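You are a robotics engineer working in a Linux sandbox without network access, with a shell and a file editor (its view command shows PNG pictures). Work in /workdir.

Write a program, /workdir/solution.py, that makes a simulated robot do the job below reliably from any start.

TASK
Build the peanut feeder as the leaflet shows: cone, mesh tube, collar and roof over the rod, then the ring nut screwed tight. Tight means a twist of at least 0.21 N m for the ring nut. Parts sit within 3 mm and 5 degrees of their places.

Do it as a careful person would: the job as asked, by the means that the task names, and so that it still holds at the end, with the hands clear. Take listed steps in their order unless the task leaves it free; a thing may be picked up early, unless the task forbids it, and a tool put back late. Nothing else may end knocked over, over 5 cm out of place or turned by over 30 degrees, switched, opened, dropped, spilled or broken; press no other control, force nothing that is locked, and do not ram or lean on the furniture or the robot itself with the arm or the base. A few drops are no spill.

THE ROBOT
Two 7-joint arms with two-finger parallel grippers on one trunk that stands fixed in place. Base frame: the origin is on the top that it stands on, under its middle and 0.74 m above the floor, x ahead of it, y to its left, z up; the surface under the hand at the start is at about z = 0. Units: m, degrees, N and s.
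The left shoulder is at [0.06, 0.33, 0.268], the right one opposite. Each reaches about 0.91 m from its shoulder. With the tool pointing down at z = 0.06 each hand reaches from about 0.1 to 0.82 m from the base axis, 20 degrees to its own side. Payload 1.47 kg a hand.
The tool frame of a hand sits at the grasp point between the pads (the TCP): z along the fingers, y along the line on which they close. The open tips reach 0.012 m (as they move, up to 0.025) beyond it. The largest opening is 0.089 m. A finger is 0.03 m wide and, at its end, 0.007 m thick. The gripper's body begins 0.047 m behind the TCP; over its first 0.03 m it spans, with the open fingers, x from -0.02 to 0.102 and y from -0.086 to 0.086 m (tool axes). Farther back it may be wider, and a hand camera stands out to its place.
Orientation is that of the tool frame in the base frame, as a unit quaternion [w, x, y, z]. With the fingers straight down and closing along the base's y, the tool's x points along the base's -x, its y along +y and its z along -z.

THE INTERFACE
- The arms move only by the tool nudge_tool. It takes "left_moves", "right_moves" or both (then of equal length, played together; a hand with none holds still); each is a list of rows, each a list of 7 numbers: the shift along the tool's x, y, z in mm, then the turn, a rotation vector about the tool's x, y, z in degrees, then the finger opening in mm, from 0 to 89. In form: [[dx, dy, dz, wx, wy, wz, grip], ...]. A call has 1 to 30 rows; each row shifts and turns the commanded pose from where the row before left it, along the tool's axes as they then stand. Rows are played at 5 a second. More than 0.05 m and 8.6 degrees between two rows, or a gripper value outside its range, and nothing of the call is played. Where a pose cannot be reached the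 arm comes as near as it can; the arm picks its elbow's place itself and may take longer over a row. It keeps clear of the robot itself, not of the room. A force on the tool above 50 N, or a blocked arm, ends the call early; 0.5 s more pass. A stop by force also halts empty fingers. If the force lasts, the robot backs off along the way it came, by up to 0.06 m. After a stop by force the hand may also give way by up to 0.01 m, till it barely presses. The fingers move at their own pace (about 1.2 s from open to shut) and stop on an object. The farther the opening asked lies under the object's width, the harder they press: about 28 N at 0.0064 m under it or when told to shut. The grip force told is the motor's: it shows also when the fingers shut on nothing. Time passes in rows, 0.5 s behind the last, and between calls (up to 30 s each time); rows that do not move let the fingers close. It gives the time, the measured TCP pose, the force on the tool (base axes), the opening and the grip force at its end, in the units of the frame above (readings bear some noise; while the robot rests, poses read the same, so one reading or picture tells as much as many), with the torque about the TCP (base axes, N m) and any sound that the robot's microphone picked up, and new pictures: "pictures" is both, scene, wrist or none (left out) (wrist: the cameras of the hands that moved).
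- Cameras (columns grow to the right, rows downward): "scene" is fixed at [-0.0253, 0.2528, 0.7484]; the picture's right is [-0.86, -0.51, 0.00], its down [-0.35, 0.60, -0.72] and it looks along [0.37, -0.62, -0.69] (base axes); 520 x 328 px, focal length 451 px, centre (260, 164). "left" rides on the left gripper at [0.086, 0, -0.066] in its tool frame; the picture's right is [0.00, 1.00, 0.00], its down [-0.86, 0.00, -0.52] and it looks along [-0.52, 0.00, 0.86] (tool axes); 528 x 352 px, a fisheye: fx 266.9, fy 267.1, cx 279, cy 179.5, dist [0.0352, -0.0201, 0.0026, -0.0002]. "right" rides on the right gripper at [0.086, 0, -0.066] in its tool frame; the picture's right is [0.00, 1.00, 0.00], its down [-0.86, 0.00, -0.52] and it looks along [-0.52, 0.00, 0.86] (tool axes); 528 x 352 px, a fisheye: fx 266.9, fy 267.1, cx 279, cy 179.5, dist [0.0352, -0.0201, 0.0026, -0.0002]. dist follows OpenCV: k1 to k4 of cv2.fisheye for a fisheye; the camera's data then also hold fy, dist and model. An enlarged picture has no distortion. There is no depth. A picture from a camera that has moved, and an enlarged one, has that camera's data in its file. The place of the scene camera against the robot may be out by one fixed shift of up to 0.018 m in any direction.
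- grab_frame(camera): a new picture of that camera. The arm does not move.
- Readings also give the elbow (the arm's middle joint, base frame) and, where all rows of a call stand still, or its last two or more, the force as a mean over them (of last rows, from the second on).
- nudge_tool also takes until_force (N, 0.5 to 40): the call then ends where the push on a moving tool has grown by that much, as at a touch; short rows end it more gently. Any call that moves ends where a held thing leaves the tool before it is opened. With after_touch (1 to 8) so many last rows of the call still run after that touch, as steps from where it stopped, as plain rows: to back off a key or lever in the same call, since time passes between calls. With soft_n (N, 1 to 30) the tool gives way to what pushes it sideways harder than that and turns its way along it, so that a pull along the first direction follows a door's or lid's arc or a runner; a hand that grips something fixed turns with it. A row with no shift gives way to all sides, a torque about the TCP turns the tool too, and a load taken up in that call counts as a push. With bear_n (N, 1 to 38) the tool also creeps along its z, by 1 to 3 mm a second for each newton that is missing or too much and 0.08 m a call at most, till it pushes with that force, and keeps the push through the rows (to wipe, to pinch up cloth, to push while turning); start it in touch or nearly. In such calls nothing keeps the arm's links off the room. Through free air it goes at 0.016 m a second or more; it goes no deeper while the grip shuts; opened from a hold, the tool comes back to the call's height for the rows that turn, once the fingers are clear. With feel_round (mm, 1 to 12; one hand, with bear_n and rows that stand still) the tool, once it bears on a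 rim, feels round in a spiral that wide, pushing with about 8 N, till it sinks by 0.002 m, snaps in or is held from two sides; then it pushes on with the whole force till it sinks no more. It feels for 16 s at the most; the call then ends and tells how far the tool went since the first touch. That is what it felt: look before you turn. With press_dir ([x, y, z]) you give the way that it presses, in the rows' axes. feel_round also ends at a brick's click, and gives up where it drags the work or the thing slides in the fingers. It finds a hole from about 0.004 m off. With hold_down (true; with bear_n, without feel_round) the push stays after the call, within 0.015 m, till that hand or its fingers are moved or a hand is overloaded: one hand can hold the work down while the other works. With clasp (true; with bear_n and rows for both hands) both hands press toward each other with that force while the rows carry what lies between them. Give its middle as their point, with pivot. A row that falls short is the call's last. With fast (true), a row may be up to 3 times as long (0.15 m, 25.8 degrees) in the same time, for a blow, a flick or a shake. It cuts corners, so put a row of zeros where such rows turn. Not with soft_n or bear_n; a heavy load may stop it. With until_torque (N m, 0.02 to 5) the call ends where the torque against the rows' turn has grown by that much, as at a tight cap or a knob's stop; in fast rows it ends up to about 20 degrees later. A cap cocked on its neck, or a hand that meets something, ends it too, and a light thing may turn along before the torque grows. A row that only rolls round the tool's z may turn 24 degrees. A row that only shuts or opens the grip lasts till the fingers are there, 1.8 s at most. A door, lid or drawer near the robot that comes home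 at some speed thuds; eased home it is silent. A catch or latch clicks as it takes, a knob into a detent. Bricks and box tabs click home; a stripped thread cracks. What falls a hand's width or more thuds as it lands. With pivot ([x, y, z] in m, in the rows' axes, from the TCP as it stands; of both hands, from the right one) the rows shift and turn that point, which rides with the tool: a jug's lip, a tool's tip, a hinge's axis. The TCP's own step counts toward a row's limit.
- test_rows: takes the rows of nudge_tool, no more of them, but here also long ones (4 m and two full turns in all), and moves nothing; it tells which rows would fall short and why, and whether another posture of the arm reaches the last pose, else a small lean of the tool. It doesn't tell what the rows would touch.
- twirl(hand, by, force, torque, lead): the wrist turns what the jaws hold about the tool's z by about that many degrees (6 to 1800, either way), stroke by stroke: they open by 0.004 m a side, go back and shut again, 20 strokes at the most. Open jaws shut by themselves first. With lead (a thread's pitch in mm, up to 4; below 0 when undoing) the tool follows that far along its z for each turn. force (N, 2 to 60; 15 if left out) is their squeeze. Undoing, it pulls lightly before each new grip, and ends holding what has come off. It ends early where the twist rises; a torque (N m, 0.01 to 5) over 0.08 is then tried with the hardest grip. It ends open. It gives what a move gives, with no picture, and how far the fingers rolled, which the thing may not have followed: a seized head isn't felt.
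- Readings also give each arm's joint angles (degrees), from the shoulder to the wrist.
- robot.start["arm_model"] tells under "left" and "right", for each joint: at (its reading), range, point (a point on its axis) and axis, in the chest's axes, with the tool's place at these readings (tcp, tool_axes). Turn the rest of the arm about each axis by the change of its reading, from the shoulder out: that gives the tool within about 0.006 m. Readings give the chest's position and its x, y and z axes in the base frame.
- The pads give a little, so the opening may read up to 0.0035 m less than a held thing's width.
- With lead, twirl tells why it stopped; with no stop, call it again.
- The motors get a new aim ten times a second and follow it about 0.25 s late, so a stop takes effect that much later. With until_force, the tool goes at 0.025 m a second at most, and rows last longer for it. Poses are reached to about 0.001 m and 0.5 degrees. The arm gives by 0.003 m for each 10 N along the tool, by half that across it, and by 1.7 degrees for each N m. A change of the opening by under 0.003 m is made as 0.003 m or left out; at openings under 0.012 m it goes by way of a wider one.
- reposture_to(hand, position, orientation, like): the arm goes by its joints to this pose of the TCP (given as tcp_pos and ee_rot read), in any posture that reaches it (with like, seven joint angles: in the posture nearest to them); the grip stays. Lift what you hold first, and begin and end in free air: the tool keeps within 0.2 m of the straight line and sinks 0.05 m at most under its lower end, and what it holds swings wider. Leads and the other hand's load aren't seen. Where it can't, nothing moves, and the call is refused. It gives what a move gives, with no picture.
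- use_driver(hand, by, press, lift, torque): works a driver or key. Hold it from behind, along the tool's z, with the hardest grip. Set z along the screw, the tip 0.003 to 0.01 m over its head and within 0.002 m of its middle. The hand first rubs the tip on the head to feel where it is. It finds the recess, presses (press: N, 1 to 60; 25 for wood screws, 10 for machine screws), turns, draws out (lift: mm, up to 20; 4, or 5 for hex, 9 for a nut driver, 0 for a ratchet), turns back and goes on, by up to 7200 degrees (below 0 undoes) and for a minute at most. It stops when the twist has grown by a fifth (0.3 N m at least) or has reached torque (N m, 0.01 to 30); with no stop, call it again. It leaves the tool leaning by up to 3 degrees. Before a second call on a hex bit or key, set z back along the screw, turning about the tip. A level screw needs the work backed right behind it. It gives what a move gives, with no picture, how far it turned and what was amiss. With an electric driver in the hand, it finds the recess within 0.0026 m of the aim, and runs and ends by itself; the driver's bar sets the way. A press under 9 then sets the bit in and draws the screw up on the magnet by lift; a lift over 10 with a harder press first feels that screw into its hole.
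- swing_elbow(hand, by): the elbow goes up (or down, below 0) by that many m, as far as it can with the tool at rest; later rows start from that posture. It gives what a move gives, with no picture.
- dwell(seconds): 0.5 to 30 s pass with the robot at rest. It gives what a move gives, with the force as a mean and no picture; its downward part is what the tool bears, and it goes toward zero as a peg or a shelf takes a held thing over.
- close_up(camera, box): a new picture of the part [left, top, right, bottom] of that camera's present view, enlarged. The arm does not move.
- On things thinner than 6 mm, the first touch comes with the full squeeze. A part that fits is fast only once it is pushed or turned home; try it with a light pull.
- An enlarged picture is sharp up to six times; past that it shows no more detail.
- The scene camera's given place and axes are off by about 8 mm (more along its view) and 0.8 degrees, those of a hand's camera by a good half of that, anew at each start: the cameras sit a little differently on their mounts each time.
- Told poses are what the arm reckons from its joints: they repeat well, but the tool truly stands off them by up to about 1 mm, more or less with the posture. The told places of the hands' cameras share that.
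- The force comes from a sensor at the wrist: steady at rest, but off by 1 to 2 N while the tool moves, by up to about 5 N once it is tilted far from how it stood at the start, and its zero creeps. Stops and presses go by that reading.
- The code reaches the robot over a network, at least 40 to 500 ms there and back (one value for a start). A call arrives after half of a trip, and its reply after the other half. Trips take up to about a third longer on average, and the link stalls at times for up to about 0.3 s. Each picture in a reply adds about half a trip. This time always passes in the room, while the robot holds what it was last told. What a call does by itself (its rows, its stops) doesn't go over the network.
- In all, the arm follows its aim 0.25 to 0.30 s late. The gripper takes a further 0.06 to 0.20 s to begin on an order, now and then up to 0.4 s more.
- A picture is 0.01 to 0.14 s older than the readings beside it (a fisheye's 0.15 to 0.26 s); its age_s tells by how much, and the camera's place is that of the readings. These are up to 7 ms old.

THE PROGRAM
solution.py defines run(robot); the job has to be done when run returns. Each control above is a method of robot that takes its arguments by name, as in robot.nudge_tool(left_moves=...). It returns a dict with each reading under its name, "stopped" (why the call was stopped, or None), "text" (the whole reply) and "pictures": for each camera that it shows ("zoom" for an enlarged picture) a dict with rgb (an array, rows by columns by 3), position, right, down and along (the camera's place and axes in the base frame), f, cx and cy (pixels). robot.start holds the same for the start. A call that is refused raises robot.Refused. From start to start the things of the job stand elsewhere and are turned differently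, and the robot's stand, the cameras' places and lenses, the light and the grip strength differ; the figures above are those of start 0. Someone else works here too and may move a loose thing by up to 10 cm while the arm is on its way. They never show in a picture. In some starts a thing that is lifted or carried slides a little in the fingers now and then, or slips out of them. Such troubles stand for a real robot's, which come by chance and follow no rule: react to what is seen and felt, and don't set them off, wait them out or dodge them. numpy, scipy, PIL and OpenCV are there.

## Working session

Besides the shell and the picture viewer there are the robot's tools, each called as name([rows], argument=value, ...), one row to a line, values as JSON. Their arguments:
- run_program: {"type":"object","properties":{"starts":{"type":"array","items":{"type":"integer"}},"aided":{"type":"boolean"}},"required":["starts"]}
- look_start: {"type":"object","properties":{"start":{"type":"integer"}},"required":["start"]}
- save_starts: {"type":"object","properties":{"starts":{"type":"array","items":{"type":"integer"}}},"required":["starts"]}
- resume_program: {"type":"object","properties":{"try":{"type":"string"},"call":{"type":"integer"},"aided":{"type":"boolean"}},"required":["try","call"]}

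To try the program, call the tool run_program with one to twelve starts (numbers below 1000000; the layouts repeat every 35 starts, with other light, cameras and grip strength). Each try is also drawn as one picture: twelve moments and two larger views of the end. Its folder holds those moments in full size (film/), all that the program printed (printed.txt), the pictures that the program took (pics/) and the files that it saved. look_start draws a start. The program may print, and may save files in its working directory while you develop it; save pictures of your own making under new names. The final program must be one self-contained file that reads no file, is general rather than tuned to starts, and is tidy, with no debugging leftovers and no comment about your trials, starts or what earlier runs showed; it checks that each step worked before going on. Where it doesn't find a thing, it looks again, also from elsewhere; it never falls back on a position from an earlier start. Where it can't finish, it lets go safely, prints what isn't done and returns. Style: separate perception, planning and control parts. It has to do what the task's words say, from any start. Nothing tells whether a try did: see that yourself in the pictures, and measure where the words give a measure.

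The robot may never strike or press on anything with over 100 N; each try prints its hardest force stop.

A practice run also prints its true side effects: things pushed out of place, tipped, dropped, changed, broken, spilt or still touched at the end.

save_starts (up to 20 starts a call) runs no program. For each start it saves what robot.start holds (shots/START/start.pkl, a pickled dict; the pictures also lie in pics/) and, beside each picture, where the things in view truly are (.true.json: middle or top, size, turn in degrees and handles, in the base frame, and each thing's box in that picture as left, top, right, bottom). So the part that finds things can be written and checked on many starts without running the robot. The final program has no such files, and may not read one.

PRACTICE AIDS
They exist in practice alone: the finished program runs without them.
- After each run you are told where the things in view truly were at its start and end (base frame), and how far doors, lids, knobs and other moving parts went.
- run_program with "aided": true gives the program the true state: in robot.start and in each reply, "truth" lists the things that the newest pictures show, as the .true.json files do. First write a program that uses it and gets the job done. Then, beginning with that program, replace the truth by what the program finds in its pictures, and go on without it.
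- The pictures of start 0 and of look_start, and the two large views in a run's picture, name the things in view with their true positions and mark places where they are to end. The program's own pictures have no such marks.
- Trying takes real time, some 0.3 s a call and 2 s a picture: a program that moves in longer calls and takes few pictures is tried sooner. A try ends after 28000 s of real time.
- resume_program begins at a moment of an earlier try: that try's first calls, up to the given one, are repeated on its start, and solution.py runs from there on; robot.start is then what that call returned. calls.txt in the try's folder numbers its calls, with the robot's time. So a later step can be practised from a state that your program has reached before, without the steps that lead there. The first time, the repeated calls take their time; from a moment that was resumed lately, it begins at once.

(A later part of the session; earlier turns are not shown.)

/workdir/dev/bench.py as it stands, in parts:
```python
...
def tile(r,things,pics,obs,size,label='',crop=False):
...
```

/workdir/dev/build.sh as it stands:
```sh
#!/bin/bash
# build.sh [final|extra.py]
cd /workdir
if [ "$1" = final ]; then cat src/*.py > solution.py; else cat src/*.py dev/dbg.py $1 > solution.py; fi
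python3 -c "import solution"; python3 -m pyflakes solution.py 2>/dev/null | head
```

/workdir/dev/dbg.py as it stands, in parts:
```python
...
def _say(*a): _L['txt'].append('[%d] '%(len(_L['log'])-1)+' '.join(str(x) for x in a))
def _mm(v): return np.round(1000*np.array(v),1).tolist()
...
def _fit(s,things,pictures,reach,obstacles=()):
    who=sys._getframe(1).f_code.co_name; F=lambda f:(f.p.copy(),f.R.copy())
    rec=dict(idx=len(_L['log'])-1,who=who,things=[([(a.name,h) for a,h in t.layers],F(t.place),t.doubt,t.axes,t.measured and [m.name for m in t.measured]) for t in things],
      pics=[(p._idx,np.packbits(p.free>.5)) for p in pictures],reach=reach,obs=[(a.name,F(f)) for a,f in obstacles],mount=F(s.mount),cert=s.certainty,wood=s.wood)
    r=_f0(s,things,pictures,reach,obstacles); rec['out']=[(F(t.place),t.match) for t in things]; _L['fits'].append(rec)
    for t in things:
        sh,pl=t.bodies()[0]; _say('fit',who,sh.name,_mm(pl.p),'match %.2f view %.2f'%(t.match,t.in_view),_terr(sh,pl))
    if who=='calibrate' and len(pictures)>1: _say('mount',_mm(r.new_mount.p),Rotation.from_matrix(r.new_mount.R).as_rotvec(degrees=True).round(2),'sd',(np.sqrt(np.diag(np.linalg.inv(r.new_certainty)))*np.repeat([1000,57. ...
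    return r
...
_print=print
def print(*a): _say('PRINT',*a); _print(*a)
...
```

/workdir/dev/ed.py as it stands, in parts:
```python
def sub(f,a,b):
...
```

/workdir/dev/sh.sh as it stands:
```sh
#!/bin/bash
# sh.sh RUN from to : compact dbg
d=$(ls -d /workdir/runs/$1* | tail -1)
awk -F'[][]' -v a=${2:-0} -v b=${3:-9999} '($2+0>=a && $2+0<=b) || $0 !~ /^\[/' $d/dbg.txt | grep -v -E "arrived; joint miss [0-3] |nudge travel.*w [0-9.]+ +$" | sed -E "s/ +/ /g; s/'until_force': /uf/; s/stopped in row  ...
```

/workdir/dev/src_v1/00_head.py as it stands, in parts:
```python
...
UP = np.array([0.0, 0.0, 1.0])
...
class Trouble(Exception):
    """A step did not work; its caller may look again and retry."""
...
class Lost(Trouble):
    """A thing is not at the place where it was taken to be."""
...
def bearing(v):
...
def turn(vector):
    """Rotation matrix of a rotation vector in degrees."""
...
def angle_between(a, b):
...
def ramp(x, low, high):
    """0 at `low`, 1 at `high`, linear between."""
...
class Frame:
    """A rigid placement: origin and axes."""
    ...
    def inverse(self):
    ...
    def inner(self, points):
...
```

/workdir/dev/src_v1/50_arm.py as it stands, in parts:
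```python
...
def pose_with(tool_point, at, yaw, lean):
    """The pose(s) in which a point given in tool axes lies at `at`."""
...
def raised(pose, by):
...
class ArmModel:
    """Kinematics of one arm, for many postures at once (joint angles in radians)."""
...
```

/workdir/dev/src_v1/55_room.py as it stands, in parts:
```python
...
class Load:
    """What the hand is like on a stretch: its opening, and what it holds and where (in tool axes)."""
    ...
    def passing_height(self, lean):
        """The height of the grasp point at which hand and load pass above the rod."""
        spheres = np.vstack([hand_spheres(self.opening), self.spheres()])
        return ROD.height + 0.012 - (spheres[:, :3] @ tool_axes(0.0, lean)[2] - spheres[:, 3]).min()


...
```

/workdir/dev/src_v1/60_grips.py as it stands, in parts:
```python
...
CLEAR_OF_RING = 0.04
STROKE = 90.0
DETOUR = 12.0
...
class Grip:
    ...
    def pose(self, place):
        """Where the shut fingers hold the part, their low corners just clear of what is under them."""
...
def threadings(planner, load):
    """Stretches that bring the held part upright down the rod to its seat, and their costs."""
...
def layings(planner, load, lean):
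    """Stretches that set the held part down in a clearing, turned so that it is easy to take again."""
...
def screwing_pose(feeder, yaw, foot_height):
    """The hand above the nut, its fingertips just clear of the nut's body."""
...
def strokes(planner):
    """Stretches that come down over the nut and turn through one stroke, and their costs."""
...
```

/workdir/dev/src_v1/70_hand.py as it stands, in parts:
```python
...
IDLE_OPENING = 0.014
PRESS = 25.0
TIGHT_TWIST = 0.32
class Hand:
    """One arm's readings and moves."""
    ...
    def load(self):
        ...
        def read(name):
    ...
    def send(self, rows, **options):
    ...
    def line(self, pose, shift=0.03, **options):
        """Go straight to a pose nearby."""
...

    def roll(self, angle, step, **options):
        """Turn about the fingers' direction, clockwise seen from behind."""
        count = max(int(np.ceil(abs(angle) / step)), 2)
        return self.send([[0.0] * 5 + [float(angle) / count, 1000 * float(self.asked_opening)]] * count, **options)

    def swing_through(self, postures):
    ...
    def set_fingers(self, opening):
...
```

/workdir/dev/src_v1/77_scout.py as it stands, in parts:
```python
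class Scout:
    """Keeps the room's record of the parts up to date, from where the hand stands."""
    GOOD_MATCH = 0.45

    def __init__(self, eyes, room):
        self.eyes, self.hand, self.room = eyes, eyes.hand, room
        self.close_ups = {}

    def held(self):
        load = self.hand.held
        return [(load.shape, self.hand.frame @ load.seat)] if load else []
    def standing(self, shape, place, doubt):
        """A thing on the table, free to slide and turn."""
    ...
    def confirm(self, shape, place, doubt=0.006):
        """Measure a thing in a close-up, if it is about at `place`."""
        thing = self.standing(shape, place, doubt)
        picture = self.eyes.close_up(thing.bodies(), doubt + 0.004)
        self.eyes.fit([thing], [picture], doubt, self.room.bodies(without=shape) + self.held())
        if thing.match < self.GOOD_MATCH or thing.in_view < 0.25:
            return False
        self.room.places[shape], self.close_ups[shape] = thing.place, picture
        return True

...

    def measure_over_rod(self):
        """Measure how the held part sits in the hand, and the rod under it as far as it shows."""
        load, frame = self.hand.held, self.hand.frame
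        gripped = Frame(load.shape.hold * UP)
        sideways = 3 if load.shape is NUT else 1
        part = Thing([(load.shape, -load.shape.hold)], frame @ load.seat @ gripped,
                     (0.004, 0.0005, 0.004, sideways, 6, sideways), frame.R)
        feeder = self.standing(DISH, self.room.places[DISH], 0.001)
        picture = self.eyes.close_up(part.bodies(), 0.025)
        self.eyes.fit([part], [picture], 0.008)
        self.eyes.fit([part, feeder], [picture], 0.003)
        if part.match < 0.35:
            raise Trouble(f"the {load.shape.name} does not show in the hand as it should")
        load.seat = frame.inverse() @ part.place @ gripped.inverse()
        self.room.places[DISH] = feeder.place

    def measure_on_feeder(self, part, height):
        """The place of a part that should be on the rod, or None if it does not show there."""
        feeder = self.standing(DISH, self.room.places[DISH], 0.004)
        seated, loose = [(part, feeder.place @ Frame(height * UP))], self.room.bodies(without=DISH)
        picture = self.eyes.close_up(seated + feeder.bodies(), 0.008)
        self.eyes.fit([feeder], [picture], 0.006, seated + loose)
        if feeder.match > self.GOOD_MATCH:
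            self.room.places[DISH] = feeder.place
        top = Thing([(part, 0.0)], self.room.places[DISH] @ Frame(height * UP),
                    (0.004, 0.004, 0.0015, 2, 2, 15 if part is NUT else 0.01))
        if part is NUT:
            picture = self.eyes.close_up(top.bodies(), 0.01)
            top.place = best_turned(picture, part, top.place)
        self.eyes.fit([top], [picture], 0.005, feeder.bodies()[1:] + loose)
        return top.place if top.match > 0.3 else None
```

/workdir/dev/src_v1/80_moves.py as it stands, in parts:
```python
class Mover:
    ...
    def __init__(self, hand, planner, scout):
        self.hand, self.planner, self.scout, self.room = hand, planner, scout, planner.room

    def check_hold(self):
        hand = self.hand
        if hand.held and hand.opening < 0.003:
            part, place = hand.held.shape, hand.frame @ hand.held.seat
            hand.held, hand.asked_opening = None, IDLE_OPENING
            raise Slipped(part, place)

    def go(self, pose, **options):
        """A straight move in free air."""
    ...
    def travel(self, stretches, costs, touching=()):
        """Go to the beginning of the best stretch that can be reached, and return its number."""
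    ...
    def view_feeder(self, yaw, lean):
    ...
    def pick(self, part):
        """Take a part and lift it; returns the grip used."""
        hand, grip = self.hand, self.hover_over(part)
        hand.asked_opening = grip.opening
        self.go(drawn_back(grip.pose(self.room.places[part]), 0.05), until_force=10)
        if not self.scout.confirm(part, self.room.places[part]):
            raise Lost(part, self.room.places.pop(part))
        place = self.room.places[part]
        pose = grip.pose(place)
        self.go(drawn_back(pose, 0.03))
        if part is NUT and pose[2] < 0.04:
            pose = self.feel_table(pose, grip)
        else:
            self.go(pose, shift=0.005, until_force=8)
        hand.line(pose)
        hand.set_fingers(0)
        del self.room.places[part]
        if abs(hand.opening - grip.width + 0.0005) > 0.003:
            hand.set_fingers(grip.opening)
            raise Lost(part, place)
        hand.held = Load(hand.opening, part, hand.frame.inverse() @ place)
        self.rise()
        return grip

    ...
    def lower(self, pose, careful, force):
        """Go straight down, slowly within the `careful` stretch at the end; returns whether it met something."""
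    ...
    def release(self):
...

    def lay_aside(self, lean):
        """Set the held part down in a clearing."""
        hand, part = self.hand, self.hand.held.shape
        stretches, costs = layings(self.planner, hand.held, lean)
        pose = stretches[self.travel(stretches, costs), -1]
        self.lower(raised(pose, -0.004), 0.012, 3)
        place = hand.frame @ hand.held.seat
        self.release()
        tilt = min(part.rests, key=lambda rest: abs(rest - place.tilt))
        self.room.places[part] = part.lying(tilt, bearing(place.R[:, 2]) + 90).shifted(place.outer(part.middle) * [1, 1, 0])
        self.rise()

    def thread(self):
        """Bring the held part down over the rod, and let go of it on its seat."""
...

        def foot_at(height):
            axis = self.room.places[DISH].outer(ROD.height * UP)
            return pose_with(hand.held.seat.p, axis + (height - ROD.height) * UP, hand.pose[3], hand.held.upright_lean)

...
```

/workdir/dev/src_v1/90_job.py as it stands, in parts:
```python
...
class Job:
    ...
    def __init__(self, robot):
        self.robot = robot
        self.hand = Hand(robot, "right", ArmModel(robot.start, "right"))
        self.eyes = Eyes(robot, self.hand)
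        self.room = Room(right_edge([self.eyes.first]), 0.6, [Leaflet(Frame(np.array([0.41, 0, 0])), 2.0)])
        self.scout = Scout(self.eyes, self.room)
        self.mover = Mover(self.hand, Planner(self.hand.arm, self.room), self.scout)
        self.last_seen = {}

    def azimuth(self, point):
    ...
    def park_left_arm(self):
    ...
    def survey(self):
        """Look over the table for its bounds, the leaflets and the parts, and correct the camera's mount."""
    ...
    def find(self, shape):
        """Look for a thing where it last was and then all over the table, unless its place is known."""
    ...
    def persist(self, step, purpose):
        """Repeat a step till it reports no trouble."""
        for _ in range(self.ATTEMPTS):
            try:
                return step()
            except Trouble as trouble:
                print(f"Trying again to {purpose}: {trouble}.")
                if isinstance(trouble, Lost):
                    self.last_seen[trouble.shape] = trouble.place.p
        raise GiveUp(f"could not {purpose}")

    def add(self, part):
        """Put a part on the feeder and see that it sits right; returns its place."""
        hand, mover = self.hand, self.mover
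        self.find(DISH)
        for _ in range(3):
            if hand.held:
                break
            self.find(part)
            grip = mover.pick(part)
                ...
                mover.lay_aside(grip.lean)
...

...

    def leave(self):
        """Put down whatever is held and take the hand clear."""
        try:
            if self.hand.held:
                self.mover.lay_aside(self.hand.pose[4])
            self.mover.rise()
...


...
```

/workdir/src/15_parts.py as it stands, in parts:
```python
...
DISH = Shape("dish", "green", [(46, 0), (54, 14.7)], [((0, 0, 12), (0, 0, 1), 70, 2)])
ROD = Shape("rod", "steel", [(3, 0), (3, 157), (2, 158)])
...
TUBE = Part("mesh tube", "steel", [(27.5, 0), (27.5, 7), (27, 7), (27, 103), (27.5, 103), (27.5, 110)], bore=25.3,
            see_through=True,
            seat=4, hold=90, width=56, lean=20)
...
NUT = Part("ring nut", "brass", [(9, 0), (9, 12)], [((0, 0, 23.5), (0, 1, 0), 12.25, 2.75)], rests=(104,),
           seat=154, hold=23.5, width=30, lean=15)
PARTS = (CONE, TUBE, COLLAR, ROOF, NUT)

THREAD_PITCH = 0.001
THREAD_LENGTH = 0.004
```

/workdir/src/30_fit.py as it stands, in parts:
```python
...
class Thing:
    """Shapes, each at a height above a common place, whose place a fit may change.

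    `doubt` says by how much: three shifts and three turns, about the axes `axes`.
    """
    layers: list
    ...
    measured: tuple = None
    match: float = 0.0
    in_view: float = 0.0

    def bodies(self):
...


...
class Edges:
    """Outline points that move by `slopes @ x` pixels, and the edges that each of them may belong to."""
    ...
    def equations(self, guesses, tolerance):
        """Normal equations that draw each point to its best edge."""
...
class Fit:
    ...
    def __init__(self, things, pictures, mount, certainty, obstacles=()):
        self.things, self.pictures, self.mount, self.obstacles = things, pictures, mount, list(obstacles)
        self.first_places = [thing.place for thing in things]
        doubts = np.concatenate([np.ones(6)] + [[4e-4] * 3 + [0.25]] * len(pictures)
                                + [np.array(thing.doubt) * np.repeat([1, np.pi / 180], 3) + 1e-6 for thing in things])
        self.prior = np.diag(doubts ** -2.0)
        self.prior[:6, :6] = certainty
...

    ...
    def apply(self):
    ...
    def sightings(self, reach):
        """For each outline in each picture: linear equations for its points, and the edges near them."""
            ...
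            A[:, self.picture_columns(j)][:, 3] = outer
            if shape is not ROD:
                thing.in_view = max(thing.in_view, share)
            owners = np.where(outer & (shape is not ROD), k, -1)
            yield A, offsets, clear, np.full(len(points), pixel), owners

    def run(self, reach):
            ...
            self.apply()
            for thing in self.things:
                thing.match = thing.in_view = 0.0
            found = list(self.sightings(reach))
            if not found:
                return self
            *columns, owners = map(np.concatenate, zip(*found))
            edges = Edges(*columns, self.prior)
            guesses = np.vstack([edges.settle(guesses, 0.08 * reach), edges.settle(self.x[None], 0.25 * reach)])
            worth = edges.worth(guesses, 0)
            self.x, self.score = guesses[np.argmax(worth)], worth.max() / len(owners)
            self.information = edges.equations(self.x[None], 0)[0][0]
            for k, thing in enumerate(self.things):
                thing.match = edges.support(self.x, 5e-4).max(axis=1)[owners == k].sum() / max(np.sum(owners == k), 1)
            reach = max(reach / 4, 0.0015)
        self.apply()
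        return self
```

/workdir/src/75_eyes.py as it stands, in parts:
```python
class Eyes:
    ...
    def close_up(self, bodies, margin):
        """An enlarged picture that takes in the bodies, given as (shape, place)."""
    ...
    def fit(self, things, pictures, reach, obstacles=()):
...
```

```bash
cd /workdir && dev/sh.sh 020 215 400 | sed -E "s/ t [0-9.]+ p/ p/; s/'//g; s/until_torque: /ut/; s/bear_n: /bn/" | awk 'NR<14 || NR>66' | cut -c1-150
```

```text
[215] roll<screw 3 {bn5,ut0.08} p [187.4,-128.1,193.3] F [-2.2,-2.1,4.7] Tz 0.04 w 30.0 
[216] set_fingers<screw 1 p [187.4,-128.2,193.2] F [-0.8,-0.1,-0.1] Tz 0.01 w 39.7 
[217] roll<screw 4 p [187.5,-128.9,191.1] F [-0.4,0.0,0.3] Tz 0.0 w 39.7 
[218] go<screw 1 {uf8} p [187.3,-128.8,192.5] F [-0.6,0.0,0.3] Tz 0.01 w 39.7 
[219] set_fingers<screw 1 p [187.2,-128.7,192.5] F [-1.4,1.0,0.4] Tz 0.01 w 5.7 
[220] roll<screw 8 {bn5,ut0.08} p [188.1,-127.9,192.3] F [0.3,-1.7,6.4] Tz 0.03 w 5.7 
[221] set_fingers<screw 1 p [188.2,-128.0,192.2] F [-0.6,0.0,0.2] Tz 0.0 w 39.9 
[222] roll<screw 4 p [187.0,-128.9,189.1] F [-0.7,0.2,0.5] Tz 0.01 w 39.9 
[223] go<screw 1 {uf8} p [187.8,-128.6,192.9] F [-0.7,0.0,0.5] Tz 0.01 w 39.9 
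[224] set_fingers<screw 1 p [187.8,-128.6,193.0] F [-0.4,-0.5,0.5] Tz 0.0 w 30.0 
[225] roll<screw 8 {bn5,ut0.08} p [188.4,-126.9,192.3] F [-0.4,2.0,5.1] Tz 0.03 w 30.0 
[226] set_fingers<screw 1 p [188.4,-126.9,192.2] F [-0.9,0.0,0.3] Tz 0.01 w 39.7 
[227] roll<screw 4 p [188.0,-129.3,189.5] F [-0.7,0.0,0.5] Tz 0.01 w 39.7 
[281] set_fingers<screw 1 p [188.8,-126.7,188.7] F [-0.5,-0.1,0.3] Tz 0.0 w 39.9 
[282] roll<screw 4 p [187.6,-128.8,185.6] F [-0.7,-0.1,0.2] Tz -0.01 w 39.9 
[283] go<screw 1 {uf8} p [187.6,-128.9,189.7] F [-0.5,0.1,0.2] Tz -0.01 w 39.9 
[284] set_fingers<screw 1 p [187.8,-129.0,189.8] F [0.6,-1.2,1.0] Tz -0.01 w 30.0 
[285] roll<screw 8 {bn5,ut0.08} p [188.5,-127.4,189.0] F [1.3,-1.3,6.6] Tz 0.02 w 30.0 
[286] set_fingers<screw 1 p [188.6,-127.4,188.9] F [-0.5,0.1,0.3] Tz 0.0 w 39.7 
[287] roll<screw 4 p [187.2,-128.8,186.2] F [-0.2,0.1,0.3] Tz 0.0 w 39.7 
[288] go<screw 1 {uf8} p [187.6,-128.3,188.9] F [-0.5,-0.1,0.3] Tz -0.01 w 39.7 
[289] set_fingers<screw 1 p [187.4,-128.6,188.9] F [0.7,-1.3,0.3] Tz 0.0 w 5.7 
[290] roll<screw 8 {bn5,ut0.08} p [188.8,-126.4,188.4] F [0.8,1.6,5.0] Tz 0.04 w 5.7 
[291] set_fingers<screw 1 p [188.9,-126.3,188.3] F [-0.5,0.1,0.1] Tz 0.0 w 39.9 
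[292] roll<screw 4 p [187.9,-128.6,186.0] F [-0.5,0.0,0.3] Tz 0.0 w 39.9 
[293] go<screw 1 {uf8} p [187.6,-128.7,188.4] F [-0.4,-0.2,0.4] Tz 0.0 w 39.9 
[294] set_fingers<screw 1 p [187.5,-129.0,188.6] F [0.6,-0.9,0.6] Tz 0.0 w 30.0 
[295] roll<screw 8 {bn5,ut0.08} p [188.8,-128.4,188.1] F [2.1,-0.1,6.2] Tz 0.02 w 30.0 
[296] set_fingers<screw 1 p [188.9,-128.5,188.0] F [-0.5,-0.3,0.2] Tz 0.0 w 39.7 
[297] roll<screw 4 p [187.3,-129.0,185.3] F [-0.5,0.4,0.2] Tz 0.0 w 39.7 
[298] go<screw 1 {uf8} p [187.6,-129.1,189.2] F [-0.5,0.1,0.2] Tz 0.0 w 39.7 
[299] set_fingers<screw 1 p [187.4,-129.4,188.6] F [-0.4,-0.7,0.3] Tz 0.0 w 5.7 
[300] roll<tighten<screw 2 {bn25.0} p [189.1,-126.6,188.6] F [-3.2,-6.9,19.9] Tz 0.01 w 5.7 
[301] roll<tighten<screw 28 {bn25.0,ut0.12} p [188.5,-123.7,187.0] F [-2.3,-1.2,1.0] Tz -0.03 w 5.7 STOP20 the torque grew by the amount ask
[302] roll<tighten<screw 2 {bn25.0} p [189.6,-122.0,186.6] F [-6.3,-5.9,23.1] Tz -0.02 w 5.7 
[303] roll<tighten<screw 2 {bn25.0} p [189.6,-120.6,186.9] F [-5.7,-2.4,22.9] Tz 0.05 w 5.7 
[304] roll<tighten<screw 2 {bn25.0} p [189.7,-120.4,186.9] F [-5.2,-4.2,24.3] Tz 0.15 w 5.7 
[305] roll<tighten<screw 2 {bn25.0} p [189.8,-120.3,186.8] F [-5.7,-3.9,24.1] Tz 0.14 w 5.7 
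[306] roll<tighten<screw 2 {bn25.0} p [190.2,-120.1,186.7] F [-5.9,-5.5,26.8] Tz 0.21 w 5.7 
[307] roll<tighten<screw 2 {bn25.0} p [190.2,-120.0,186.7] F [-5.8,-4.9,26.4] Tz 0.22 w 5.7 
[308] roll<tighten<screw 2 {bn25.0} p [190.2,-120.0,186.7] F [-3.3,-2.2,23.3] Tz 0.28 w 5.7 
[309] roll<tighten<screw 2 {bn27.0} p [190.2,-119.8,186.7] F [-3.7,-4.7,27.9] Tz 0.3 w 5.7 
[310] roll<tighten<screw 2 {bn29.0} p [190.3,-119.8,186.8] F [-5.2,-2.2,27.5] Tz 0.31 w 5.7 
[311] roll<tighten<screw 2 {bn31.0} p [190.6,-119.6,186.8] F [-5.5,-2.6,30.1] Tz 0.3 w 6.1 
[312] roll<tighten<screw 2 {bn33.0} p [190.6,-119.2,186.7] F [-3.9,-2.9,33.1] Tz 0.44 w 6.1 
[313] roll<tighten<screw 2 {bn2} p [190.0,-121.6,187.5] F [1.1,1.4,5.1] Tz 0.02 w 5.7 
[314] set_fingers<screw 1 p [190.2,-121.6,187.4] F [-0.3,-0.1,0.5] Tz 0.0 w 39.9 
[314] PRINT The feeder is built; the nut was tightened with 0.44 N m.
[315] rise<leave<run 1 p [189.0,-124.0,190.5] F [-0.2,-0.1,0.4] Tz 0.0 w 39.9 
[316] leave<run<run 2 p [188.6,-123.7,240.1] F [-0.5,0.1,0.7] Tz 0.02 w 39.9 
[316] cpu 71
```

```bash
cd /workdir && python3 - <<'E'
import pickle
L=pickle.load(open('runs/020_start0/log.pkl','rb'))
for i in (300,301,302,312): print(i,L[i][2]['text'][:420].replace('\n',' | '),'\n')
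for i in (210,250,299,301,305,312,316):
    print(i,[(t['name'][-4:],t['centre'],t['yaw']) for t in L[i][2].get('truth') or [] if t['name'] in('feeder dish','ring nut')])
E
cat > dev/x1.py <<'E'
def _run(robot):
    h=Hand(robot,'right',ArmModel(robot.start,'right')); h.asked_opening=0.0; p0=h.frame.p.copy()
    def show(tag):
        t={x['name']:x for x in h.reply['truth']}
        _print(tag,_mm(h.frame.p-p0),'F',h.force.tolist(),'T',h.torque.tolist(),'yaw %.1f'%h.pose[3],'tilt %.1f'%angle_between(h.frame.R[:,2],-UP),t['feeder dish']['centre'][:2],t['feeder dish']['yaw'],t['ring nut']['yaw'])
    show('start')
    h.roll(0,1,bear_n=25); show('bear')
    h.roll(0,1); show('plain')
    h.roll(0,1); show('plain')
    h.roll(0,1,bear_n=25); show('bear')
    h.roll(0,1,bear_n=25); show('bear')
    for k in range(3):
        d=(p0-h.frame.p)*[1,1,0]@h.frame.R*1000
        h.send([[d[0],d[1],0,0,0,0,0],[0]*7],bear_n=25); show('back')
    h.roll(0,1,bear_n=2); show('light')
E
bash dev/build.sh dev/x1.py
```

```text
300 time: 593.5 | left_tcp_pos: [0.3494, 0.33, 0.3596] | left_ee_rot: [0.0, -0.171, 0.985, 0.002] | left_contact_force: [-0.1, 0.1, 0.1] | left_mean force: [-0.29, 0.25, 0.1] | left_ft_torque: [-0.02, -0.01, 0.0] | left_grip_width: 0.0888 | left_finger_force: 0.1 | left_joint angles: [8.0, -36.3, -5.2, 127.2, -3.3, 89.1, -156.4] | left_elbow: [-0.0692, 0.3529, 0.5349] | right_tcp_pos: [0.1891, -0.1266, 0.1886] | right_ee_rot: [0.001, 0.925, 0 

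301 time: 600.0 | left_tcp_pos: [0.3494, 0.33, 0.3596] | left_ee_rot: [0.0, -0.171, 0.985, 0.002] | left_contact_force: [-0.3, 0.2, 0.2] | left_ft_torque: [-0.03, -0.04, 0.01] | left_grip_width: 0.0888 | left_finger_force: 0.1 | left_joint angles: [8.0, -36.3, -5.3, 127.2, -3.3, 89.1, -156.4] | left_elbow: [-0.0692, 0.3529, 0.5349] | right_tcp_pos: [0.1885, -0.1237, 0.187] | right_ee_rot: [-0.002, 0.992, -0.123, 0.005] | right_contact_force:  

302 time: 601.0 | left_tcp_pos: [0.3494, 0.33, 0.3596] | left_ee_rot: [0.0, -0.171, 0.985, 0.002] | left_contact_force: [-0.3, 0.4, 0.0] | left_mean force: [-0.3, 0.26, 0.09] | left_ft_torque: [-0.06, -0.04, 0.0] | left_grip_width: 0.0888 | left_finger_force: 0.0 | left_joint angles: [8.0, -36.3, -5.3, 127.2, -3.3, 89.1, -156.4] | left_elbow: [-0.0692, 0.3529, 0.5349] | right_tcp_pos: [0.1896, -0.122, 0.1866] | right_ee_rot: [-0.004, 0.992, - 

312 time: 611.8 | left_tcp_pos: [0.3494, 0.3301, 0.3596] | left_ee_rot: [0.0, -0.172, 0.985, 0.002] | left_contact_force: [-0.1, 0.3, -0.1] | left_ft_torque: [-0.05, -0.01, -0.01] | left_grip_width: 0.0888 | left_finger_force: 0.1 | left_joint angles: [8.0, -36.3, -5.3, 127.2, -3.3, 89.1, -156.4] | left_elbow: [-0.0692, 0.3529, 0.5349] | right_tcp_pos: [0.1906, -0.1192, 0.1867] | right_ee_rot: [-0.006, 0.93, -0.367, 0.006] | right_contact_for 

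210 [('dish', [0.187, -0.13, 0.079], 11.0), (' nut', [0.187, -0.13, 0.174], -104.0)]
250 [('dish', [0.189, -0.128, 0.079], -18.0), (' nut', [0.189, -0.128, 0.172], -45.0)]
299 [('dish', [0.188, -0.129, 0.079], -76.0), (' nut', [0.188, -0.128, 0.17], -135.0)]
301 [('dish', [0.19, -0.124, 0.079], -79.0), (' nut', [0.19, -0.124, 0.17], 166.0)]
305 [('dish', [0.191, -0.121, 0.079], -80.0), (' nut', [0.191, -0.121, 0.17], 157.0)]
312 [('dish', [0.192, -0.12, 0.079], -82.0), (' nut', [0.192, -0.12, 0.17], 138.0)]
316 [('dish', [0.192, -0.121, 0.079], -83.0), (' nut', [0.192, -0.121, 0.17], 136.0)]
```

resume_program(try="020_start0", call=299, aided=true)

```text
start 0: the program ran to its end; ended at 602 s after 9 calls; force stops 0; side effects: pf nut is still touched; picture: runs/021_start0/film.png
truly, at the start (base frame, m): feeder dish middle [0.183, -0.13, 0.079], turned 11.0 degrees; feeder cone middle [0.331, -0.283, 0.017], turned 124.0 degrees; mesh tube middle [0.38, -0.13, 0.055], turned 133.0 degrees; tube collar middle [0.25, -0.485, 0.012], turned 93.0 degrees; feeder roof middle [0.381, -0.498, 0.018], turned -177.0 degrees; ring nut middle [0.372, -0.394, 0.007], turned 63.0 degrees; peanut feeder leaflet middle [0.628, -0.221, 0.133], turned -95.0 degrees; bending jig leaflet middle [0.639, 0.35, 0.133], turned -90.0 degrees
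truly, at the end (base frame, m): feeder dish middle [0.186, -0.132, 0.079], turned -76.0 degrees; feeder cone middle [0.186, -0.131, 0.021], turned 101.0 degrees; mesh tube middle [0.186, -0.132, 0.059], turned -31.0 degrees; tube collar middle [0.186, -0.132, 0.118], turned 22.0 degrees; feeder roof middle [0.186, -0.132, 0.132], turned 84.0 degrees; ring nut middle [0.186, -0.132, 0.17], turned -135.0 degrees; bending pin middle [0.315, 0.458, 0.028], turned -90.0 degrees; brass roller middle [0.385, 0.486, 0.028], turned -90.0 degrees; brass roller middle [0.45, 0.486, 0.028], turned -90.0 degrees; bending jig leaflet middle [0.639, 0.35, 0.133], turned -90.0 degrees; bow former middle [0.435, 0.61, 0.028], turned -90.0 degrees
start [0.0, 0.0, 0.0] F [-0.4, -0.7, 0.3] T [-0.06, -0.08, 0.0] yaw -315.4 tilt 0.3 [0.188, -0.129] -76.0 -135.0
bear [1.8, 2.9, 0.1] F [-3.2, -6.9, 19.9] T [-0.17, 0.04, 0.01] yaw -315.3 tilt 0.3 [0.19, -0.126] -76.0 -135.0
plain [1.8, 2.9, 0.1] F [-3.3, -6.3, 19.6] T [-0.2, 0.0, 0.0] yaw -315.3 tilt 0.4 [0.19, -0.126] -76.0 -135.0
plain [1.9, 3.0, 0.1] F [-3.1, -6.6, 19.6] T [-0.16, 0.02, 0.0] yaw -315.3 tilt 0.4 [0.19, -0.126] -76.0 -135.0
bear [2.2, 3.8, -0.2] F [-3.8, -7.1, 24.3] T [-0.16, -0.08, 0.0] yaw -315.3 tilt 0.7 [0.19, -0.126] -76.0 -135.0
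bear [2.4, 3.6, -0.4] F [-4.4, -6.5, 24.3] T [-0.13, -0.08, 0.0] yaw -315.3 tilt 0.7 [0.19, -0.126] -76.0 -135.0
back [1.3, 1.8, -1.1] F [-0.7, -0.3, 21.2] T [-0.01, -0.09, 0.0] yaw -315.3 tilt 1.1 [0.19, -0.127] -76.0 -135.0
back [1.1, 1.7, -1.2] F [3.4, 0.8, 23.4] T [0.0, -0.14, 0.0] yaw -315.3 tilt 1.3 [0.19, -0.127] -76.0 -135.0
back [-0.1, 0.7, -1.1] F [5.2, 4.7, 23.8] T [0.04, -0.19, -0.01] yaw -315.3 tilt 1.9 [0.189, -0.127] -76.0 -135.0
light [-2.8, -3.9, -1.2] F [1.8, 2.7, 5.9] T [0.05, -0.18, 0.0] yaw -315.3 tilt 0.9 [0.186, -0.132] -76.0 -135.0
```

```bash
cd /workdir/dev && python3 - <<'E'
from ed import sub
# --- fit: match per body
sub('30_fit.py','''            if shape is not ROD:
                thing.in_view = max(thing.in_view, share)
            owners = np.where(outer & (shape is not ROD), k, -1)
            yield A, offsets, clear, np.full(len(points), pixel), owners
''','''            yield (A, offsets, clear, np.full(len(points), pixel)), (thing, share, outer)
''')
sub('30_fit.py','''            for thing in self.things:
                thing.match = thing.in_view = 0.0
            found = list(self.sightings(reach))
            if not found:
                return self
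            *columns, owners = map(np.concatenate, zip(*found))
            edges = Edges(*columns, self.prior)
''','''            found = list(self.sightings(reach))
            if not found:
                return self
            edges = Edges(*map(np.concatenate, zip(*(rows for rows, _ in found))), self.prior)
''')
sub('30_fit.py','''worth.max() / len(owners)
            self.information = edges.equations(self.x[None], 0)[0][0]
            for k, thing in enumerate(self.things):
                thing.match = edges.support(self.x, 5e-4).max(axis=1)[owners == k].sum() / max(np.sum(owners == k), 1)
            reach = max(reach / 4, 0.0015)
        self.apply()
''','''worth.max() / len(edges.offsets)
            reach = max(reach / 4, 0.0015)
        self.information = edges.equations(self.x[None], 0)[0][0]
        for rows, (thing, share, outer) in found:
            support = Edges(*rows, self.prior).support(self.x, 5e-4).max(axis=1)[outer]
            thing.match = max(thing.match, support.sum() / max(len(support), 20) * ramp(share, 0.1, 0.25))
        self.apply()
''')
sub('30_fit.py','''    match: float = 0.0
    in_view: float = 0.0
''','''    match: float = 0.0
''')
sub('30_fit.py','''    `doubt` says by how much: three shifts and three turns, about the axes `axes`.
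''','''    `doubt` says by how much: three shifts and three turns, about the axes `axes`. After a fit,
    `match` (0 to 1) tells how well the picture bears out its best shown silhouette.
''')
sub('30_fit.py','''        self.first_places = [thing.place for thing in things]
''','''        self.first_places = [thing.place for thing in things]
        for thing in things:
            thing.match = 0.0
''')
# --- scout
s=open('../src/77_scout.py').read()
s=s.replace('if thing.match < self.GOOD_MATCH or thing.in_view < 0.25:','if thing.match < self.GOOD_MATCH:').replace('GOOD_MATCH = 0.45','GOOD_MATCH = 0.4')
a=s.index('    def measure_over_rod'); b=s.index('    def measure_on_feeder')
s=s[:a]+'''    def measure_in_hand(self, picture):
        """The held part as a fitted thing; it may have slid or swung between the pads."""
        load, frame = self.hand.held, self.hand.frame
        gripped = frame @ load.seat @ Frame(load.shape.hold * UP)
        sideways = 3 if load.shape is NUT else 1
        for drops, swings in (((0, 0.005, 0.01, 0.015), (-4, 4)), ((0, 0.006), range(-120, 121, 12))):
            guesses = [Thing([(load.shape, -load.shape.hold)], Frame(gripped.p - drop * UP, turn(swing * frame.R[:, 1]) @ gripped.R),
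                             (0.003, 0.0005, 0.003, sideways, 4, sideways), frame.R)
                       for drop in drops for swing in swings]
            best = max(guesses, key=lambda guess: self.eyes.fit([guess], [picture], 0.006).score)
            if best.match > self.GOOD_MATCH:
                return best
        raise Trouble(f"the {load.shape.name} does not show in the hand as it should")

    def measure_over_rod(self):
        """Measure how the held part sits in the hand, and where the rod is."""
        load = self.hand.held
        picture = self.eyes.close_up(self.held(), 0.035)
        part, feeder = self.measure_in_hand(picture), self.standing(DISH, self.room.places[DISH], 0.001)
        self.eyes.fit([part, feeder], [picture], 0.003)
        load.seat = self.hand.frame.inverse() @ part.bodies()[0][1]
        if feeder.match < 0.25:
            raise Trouble("the rod does not show where it should")
        self.room.places[DISH] = feeder.place

'''+s[b:]
open('../src/77_scout.py','w').write(s)
# --- room
sub('55_room.py','''        return ROD.height + 0.012 - (spheres''','''        return ROD.height + (0.025 if self.shape else 0.012) - (spheres''')
# --- hand
sub('70_hand.py','''    def roll(self, angle, step, **options):
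        """Turn about the fingers' direction, clockwise seen from behind."""
        count = max(int(np.ceil(abs(angle) / step)), 2)
        return self.send([[0.0] * 5 + [float(angle) / count, 1000 * float(self.asked_opening)]] * count, **options)
''','''    def roll(self, angle, step, shift=(0, 0, 0), **options):
        """Turn about the fingers' direction, clockwise seen from behind."""
        count = max(int(np.ceil(abs(angle) / step)), 2)
        rows = np.tile([0, 0, 0, 0, 0, angle / count, 1000 * self.asked_opening], (count, 1))
        rows[0, :3] = 1000 * np.asarray(shift) @ self.frame.R
        return self.send(rows.tolist(), **options)
''')
# --- moves
sub('80_moves.py','''        if hand.held and hand.opening < 0.003:
            part, place = hand.held.shape, hand.frame @ hand.held.seat
            hand.held, hand.asked_opening = None, IDLE_OPENING
''','''        if hand.held and hand.opening < hand.held.opening - 0.006:
            part, place = hand.held.shape, hand.frame @ hand.held.seat
            self.release()
''')
s=open('../src/80_moves.py').read()
a=s.index('        def foot_at(height):')
s=s[:a]+'''        self.go(self.over_rod(ROD.height + 0.03))
        for _ in range(3):
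            lean = hand.held.upright_lean
            self.scout.measure_over_rod()
            if abs(hand.held.upright_lean - lean) > 10:
                raise Trouble(f"the {part.name} has swung round in the fingers")
            gap = self.lower_to_seat()
            if abs(gap) < (0.002 if part is NUT else 0.003):
                self.release()
                return
            self.go(raised(hand.pose, 0.02))
        raise Trouble(f"the {part.name} stops {1000 * gap:+.1f} mm from its seat")

    def over_rod(self, height):
        """The pose that holds the part upright on the rod's axis, with its foot at this height."""
        hand, top = self.hand, self.room.places[DISH].outer(ROD.height * UP)
        return pose_with(hand.held.seat.p, top + (height - ROD.height) * UP, hand.pose[3], hand.held.upright_lean)

    def lower_to_seat(self):
        """Line the held part up with the rod and lower it till it rests; returns how far above its seat that is."""
        hand, part = self.hand, self.hand.held.shape
        start = self.over_rod(min(hand.frame.outer(hand.held.seat.p)[2], ROD.height + 0.006))
        self.go(start)
        hand.line(start)
        force, end = 4 if part is NUT else 7, self.over_rod(part.seat - 0.005)
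        tip = self.over_rod(ROD.height - 0.012)
        met = end[2] < tip[2] < start[2] and part is not TUBE and self.lower(tip, 0.02, force)
        if not met:
            self.lower(end, 0.024 if part is TUBE else 0.013, force)
        return hand.pose[2] - self.over_rod(part.seat)[2]

    def screw(self, ring):
        """Run the nut down in quarter turns and tighten it; returns the twist reached.

        The fingers take its ring by the faces and by the rim in turn; only the faces bear the last twist.
        """
        hand, base = self.hand, self.room.places[DISH].p[2]
        hand.asked_opening = CLEAR_OF_RING
        self.travel(*strokes(self.planner), [DISH])
        last = hand.pose[3] - STROKE
        quarters, rest = divmod(bearing(ring.R[:, 0]) - last, STROKE)
        yaw, by_faces, snug = last + rest, quarters % 2 == 0, False
        feeder, height = Frame(ring.p * [1, 1, 0] + base * UP), ring.p[2] - base
        self.go(screwing_pose(feeder, yaw, height + 0.04))
        for _ in range(int(THREAD_LENGTH / THREAD_PITCH + 3) * 4):
            self.go(screwing_pose(feeder, yaw, height), shift=0.01, until_force=8)
            idle_force, idle_twist = hand.force, hand.torque[2]
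            hand.set_fingers(0)
            if abs(hand.opening - (NUT_THICKNESS if by_faces else NUT.width)) > 0.003:
                hand.set_fingers(CLEAR_OF_RING)
                raise Trouble("the fingers missed the nut's ring")
            if not (by_faces and snug):
                stopped = hand.roll(yaw - last, 12, bear_n=5, **({"until_torque": 0.08} if by_faces else {}))
                snug |= bool(stopped) or hand.torque[2] - idle_twist > 0.07
            twist = self.tighten(last, idle_force, idle_twist) if by_faces and snug else 0.0
            hand.set_fingers(CLEAR_OF_RING)
            if twist >= TIGHT_TWIST:
                return twist
            height = max(height - (yaw - hand.pose[3]) / 360 * THREAD_PITCH, NUT.seat - THREAD_LENGTH)
            yaw = hand.pose[3]
            if yaw < last + 10:
                yaw, by_faces = yaw + STROKE, not by_faces
                hand.roll(-STROKE, 23)
        raise Trouble("the nut does not get tight")

    def tighten(self, last_yaw, idle_force, idle_twist):
        """Turn the nut while pressing on it, so that the dish cannot spin along; returns the twist reached.

        The hand gives way sideways, so as not to drag the feeder.
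        """
        hand, press, twists = self.hand, PRESS, [0.0, 0.0]

        def bear(force, angle=0.0):
            hand.roll(angle, 2, shift=3e-4 * (hand.force - idle_force) * [1, 1, 0], bear_n=force)

        for force in (0.4 * press, 0.7 * press, press):
            bear(force)
        while min(twists[-2:]) < TIGHT_TWIST and hand.pose[3] > last_yaw - 10 and len(twists) < 30:
            bear(press, 3 if twists[-1] < TIGHT_TWIST else 1)
            twists.append(hand.torque[2] - idle_twist)
            if twists[-1] > 0.15:
                press = min(press + 1.5, 36)
        for force in (0.5 * press, 2):
            bear(force)
        return min(twists[-2:])
'''
open('../src/80_moves.py','w').write(s)
sub('15_parts.py','THREAD_PITCH = 0.001','NUT_THICKNESS = 0.0055\nTHREAD_PITCH = 0.001')
# --- job
s=open('../src/90_job.py').read()
a=s.index('    def add(self, part):'); b=s.index('    def leave(self):')
s=s[:a]+'''    def fetch(self, part):
        """Get a part into the hand, in a grip with which it can go over the rod."""
        for _ in range(3):
            self.find(part)
            grip = self.mover.pick(part)
            if not grip.endwise and threadings(self.mover.planner, self.hand.held)[1].min() < DETOUR:
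                return
            self.mover.lay_aside()
        raise Trouble(f"no grip on the {part.name} reaches the rod")

    def inspect(self, part, height):
        """Look at a part on the feeder; returns its place if it sits right."""
        self.find(DISH)
        self.mover.view_feeder(self.hand.pose[3], 10 if part is NUT else -5)
        place = self.scout.measure_on_feeder(part, height)
        if place is None:
            raise Lost(part, self.room.places[DISH])
        x, y, z = self.room.places[DISH].inner(place.p)
        if np.hypot(x, y) > 0.003 or not -0.006 < z - height < 0.004 or place.tilt > 5:
            self.room.places[part] = place
            raise Trouble(f"the {part.name} sits askew")
        return place

    def add(self, part):
        """Put a part on the feeder and see that it sits right."""
        self.find(DISH)
        if self.hand.held and self.failures % 2 == 0:
            self.mover.lay_aside()
        if not self.hand.held:
            self.fetch(part)
        try:
            self.mover.thread()
        except Slipped as slip:
            if DISH not in self.room.places or np.linalg.norm((slip.place.p - self.room.places[DISH].p)[:2]) > 0.02:
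                raise
        return self.inspect(part, part.seat)

    def tighten(self):
        """Screw the nut down and see that it has gone all the way; returns the twist reached."""
        self.room.stack = [layer for layer in self.room.stack if layer[0] is not NUT]
        ring = self.inspect(NUT, NUT.seat - THREAD_LENGTH / 2)
        twist = self.mover.screw(ring)
        self.inspect(NUT, NUT.seat - THREAD_LENGTH)
        return twist

    def work(self, to_do):
        self.park_left_arm()
        self.survey()
        for part in PARTS:
            self.find(part)
        for part in PARTS:
            self.persist(lambda: self.add(part), to_do[0])
            self.room.stack.append((part, part.seat))
            to_do.pop(0)
        twist = self.persist(self.tighten, to_do[0])
        to_do.pop(0)
        print(f"The feeder is built; the nut was tightened with {twist:.2f} N m.")

'''+s[b:]
s=s.replace('self.mover.lay_aside(self.hand.pose[4])','self.mover.lay_aside()').replace('''        for _ in range(self.ATTEMPTS):
            try:''','''        for self.failures in range(self.ATTEMPTS):
            try:''').replace('''        self.last_seen = {}
''','''        self.last_seen, self.failures = {}, 0
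''')
s=s.replace('''        self.room.stack = [layer for layer in self.room.stack if layer[0] is not NUT]
''','')
open('../src/90_job.py','w').write(s)
sub('80_moves.py','''    def lay_aside(self, lean):
        """Set the held part down in a clearing."""
        hand, part = self.hand, self.hand.held.shape
        stretches, costs = layings(self.planner, hand.held, lean)
''','''    def lay_aside(self):
        """Set the held part down in a clearing, lying as it did before."""
        hand, part = self.hand, self.hand.held.shape
        stretches, costs = layings(self.planner, hand.held, self.picking_lean)
''')
sub('80_moves.py','''planner, scout, planner.room
''','''planner, scout, planner.room
        self.picking_lean = 0.0
''')
sub('80_moves.py','''        hand.held = Load(hand.opening, part, hand.frame.inverse() @ place)
''','''        hand.held, self.picking_lean = Load(hand.opening, part, hand.frame.inverse() @ place), grip.lean
''')
sub('77_scout.py','''        feeder = self.standing(DISH, self.room.places[DISH], 0.004)
        seated,''','''        feeder = self.standing(DISH, self.room.places[DISH], 0.004)
        feeder.layers = [layer for layer in feeder.layers if layer[0] is not part]
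        seated,''')
s=open('dbg.py').read().replace("'match %.2f view %.2f'%(t.match,t.in_view)","'match %.2f'%t.match").replace("    for t in things:\n        sh,pl=t.bodies()[0]; _say(","    for t in things if who not in('<lambda>',) else ():\n        sh,pl=t.bodies()[0]; _say(")
open('dbg.py','w').write(s)
E
cd .. && bash dev/build.sh && export OMP_NUM_THREADS=1 OPENBLAS_NUM_THREADS=1; python3 dev/bench.py 020 "name!='mesh tube' or who!='measure_over_rod'" | awk '{printf "%s ;; ", $0; if (NR%2==0) print ""}' | sed -E 's/ e \[/ [/g; s/ \| [0-9.]+s//g; s/, /,/g' | cut -c1-200
```

```text
4 confirm dish m 0.05(0.05) [191.8,-350.6,-0.0] t 0.0 ;; 5 confirm collar m 0.74(0.96) [4.1,0.9,0.0] t 0.0 ;; 
6 confirm roof m 0.95(0.99) [3.0,-0.2,-0.0] t 0.1 ;; 9 confirm mesh tube m 0.48(0.85) [2.6,3.6,0.1] t 0.0 ;; 
10 confirm ring nut m 0.56(0.98) [-1.3,4.0,-0.1] t 0.2 ;; 15 confirm cone m 0.81(0.94) [2.5,3.1,-0.5] t 0.1 ;; 
18 confirm dish m 0.79(0.95) [-0.3,3.4,0.0] t 0.1 ;; 19 confirm ring nut m 0.06(0.12) [-56.2,109.4,-0.1] t 0.1 ;; 
22 confirm dish m 0.80(0.98) [3.2,-0.6,-0.0] t 0.1 ;; 24 confirm dish m 0.83(0.98) [-0.4,-0.6,0.0] t 0.1 ;; 
26 confirm dish m 0.81(0.97) [-0.4,1.8,0.0] t 0.0 ;; 26 calibrate dish m 0.83(0.98) [0.6,-0.0,0.1] t 0.0 ;; 
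26 calibrate collar m 0.72(0.96) [0.2,-0.2,0.2] t 0.0 ;; 26 calibrate roof m 0.94(1.00) [1.1,-0.0,-0.1] t 0.1 ;; 
26 calibrate mesh tube m 0.55(0.68) [1.2,0.3,-0.5] t 0.2 ;; 26 calibrate ring nut m 0.55(0.98) [0.6,-0.3,-0.0] t 0.2 ;; 
26 calibrate cone m 0.81(0.95) [0.8,0.4,-0.6] t 0.1 ;; 26 calibrate dish m 0.80(0.96) [0.6,0.0,-0.0] t 0.1 ;; 
30 confirm cone m 0.77(0.97) [1.0,0.2,-0.3] t 0.1 ;; 38 confirm mesh tube m 0.07(0.18) [-19.5,59.5,0.0] t 0.0 ;; 
39 confirm dish m 0.73(0.90) [0.5,-0.0,-0.3] t 0.1 ;; 42 measure_over cone m 0.88(0.94) [0.8,-0.1,0.5] t 0.6 ;; 
42 measure_over cone m 0.88(0.95) [1.0,0.0,0.6] t 0.6 | dish m 0.58(0.00) [0.4,-0.0,-0.4] t 0.1 ;; 51 measure_on_f dish m 0.88(0.99) [0.1,0.2,-0.3] t 0.0 ;; 
51 measure_on_f cone m 0.98(1.00) [0.5,-0.1,-0.8] t 0.1 ;; 55 confirm mesh tube m 0.57(0.64) [1.5,0.9,0.1] t 0.4 ;; 
63 confirm dish m 0.80(0.95) [0.3,0.2,-0.2] t 0.1 ;; 75 confirm dish m 0.06(0.04) [30.6,-44.0,-0.0] t 0.0 ;; 
76 confirm dish m 0.81(0.96) [1.1,-0.2,-0.4] t 0.0 ;; 87 confirm dish m 0.26(0.04) [32.2,-44.0,0.0] t 0.0 ;; 
88 confirm dish m 0.82(0.95) [1.0,-0.3,-0.3] t 0.0 ;; 99 confirm dish m 0.25(0.05) [31.6,-43.5,0.0] t 0.2 ;; 
100 confirm dish m 0.81(0.97) [0.8,-0.4,-0.3] t 0.0 ;; 111 confirm dish m 0.02(0.02) [36.2,-7.5,-0.0] t 0.0 ;; 
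112 confirm dish m 0.83(0.95) [1.0,-0.2,-0.4] t 0.1 ;; 124 measure_on_f dish m 0.85(0.99) [0.5,0.3,-0.3] t 0.3 ;; 
124 measure_on_f mesh tube m 0.46(0.92) [0.3,-1.3,0.2] t 1.0 ;; 128 confirm collar m 0.67(0.70) [-0.3,-0.1,0.6] t 0.0 ;; 
136 confirm dish m 0.83(0.96) [0.4,0.7,-0.2] t 0.1 ;; 139 measure_over collar m 0.52(0.53) [-0.2,-0.4,0.3] t 2.2 ;; 
139 measure_over collar m 0.52(0.52) [-0.0,-0.3,0.3] t 2.3 | dish m 0.75(0.99) [0.0,0.4,-0.1] t 0.0 ;; 148 measure_on_f dish m 0.86(0.98) [0.6,0.8,0.2] t 0.0 ;; 
148 measure_on_f collar m 0.62(0.39) [0.2,0.8,0.9] t 0.4 ;; 152 confirm roof m 0.77(0.83) [0.5,0.1,-0.0] t 0.0 ;; 
161 confirm roof m 0.91(0.94) [0.7,0.1,0.0] t 0.1 ;; 165 confirm roof m 0.84(0.84) [0.1,0.7,0.0] t 0.0 ;; 
173 confirm dish m 0.78(0.97) [0.9,0.7,-0.0] t 0.0 ;; 176 measure_over roof m 0.77(0.76) [0.2,0.4,-0.6] t 0.1 ;; 
176 measure_over roof m 0.78(0.76) [0.3,0.6,-0.5] t 0.1 | dish m 0.68(0.91) [0.9,0.9,-0.2] t 0.0 ;; 185 measure_on_f dish m 0.76(0.95) [0.8,0.6,-0.2] t 0.1 ;; 
185 measure_on_f roof m 0.91(0.95) [0.3,0.6,-0.1] t 0.0 ;; 189 confirm ring nut m 0.62(0.48) [-0.3,0.4,0.1] t 0.3 ;; 
198 confirm dish m 0.89(0.95) [1.2,0.2,-0.0] t 0.2 ;; 202 measure_over ring nut m 0.81(0.99) [1.0,-0.0,-0.2] t 0.5 ;; 
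202 measure_over ring nut m 0.81(0.99) [1.1,0.1,-0.3] t 0.6 | dish m 0.00(0.00) [1.0,0.6,0.0] t 0.1 ;; 209 measure_on_f dish m 0.80(0.95) [1.0,0.7,0.2] t 0.3 ;; 
210 measure_on_f ring nut m 0.78(0.99) [0.6,1.1,0.1] t 0.0 ;; 
```

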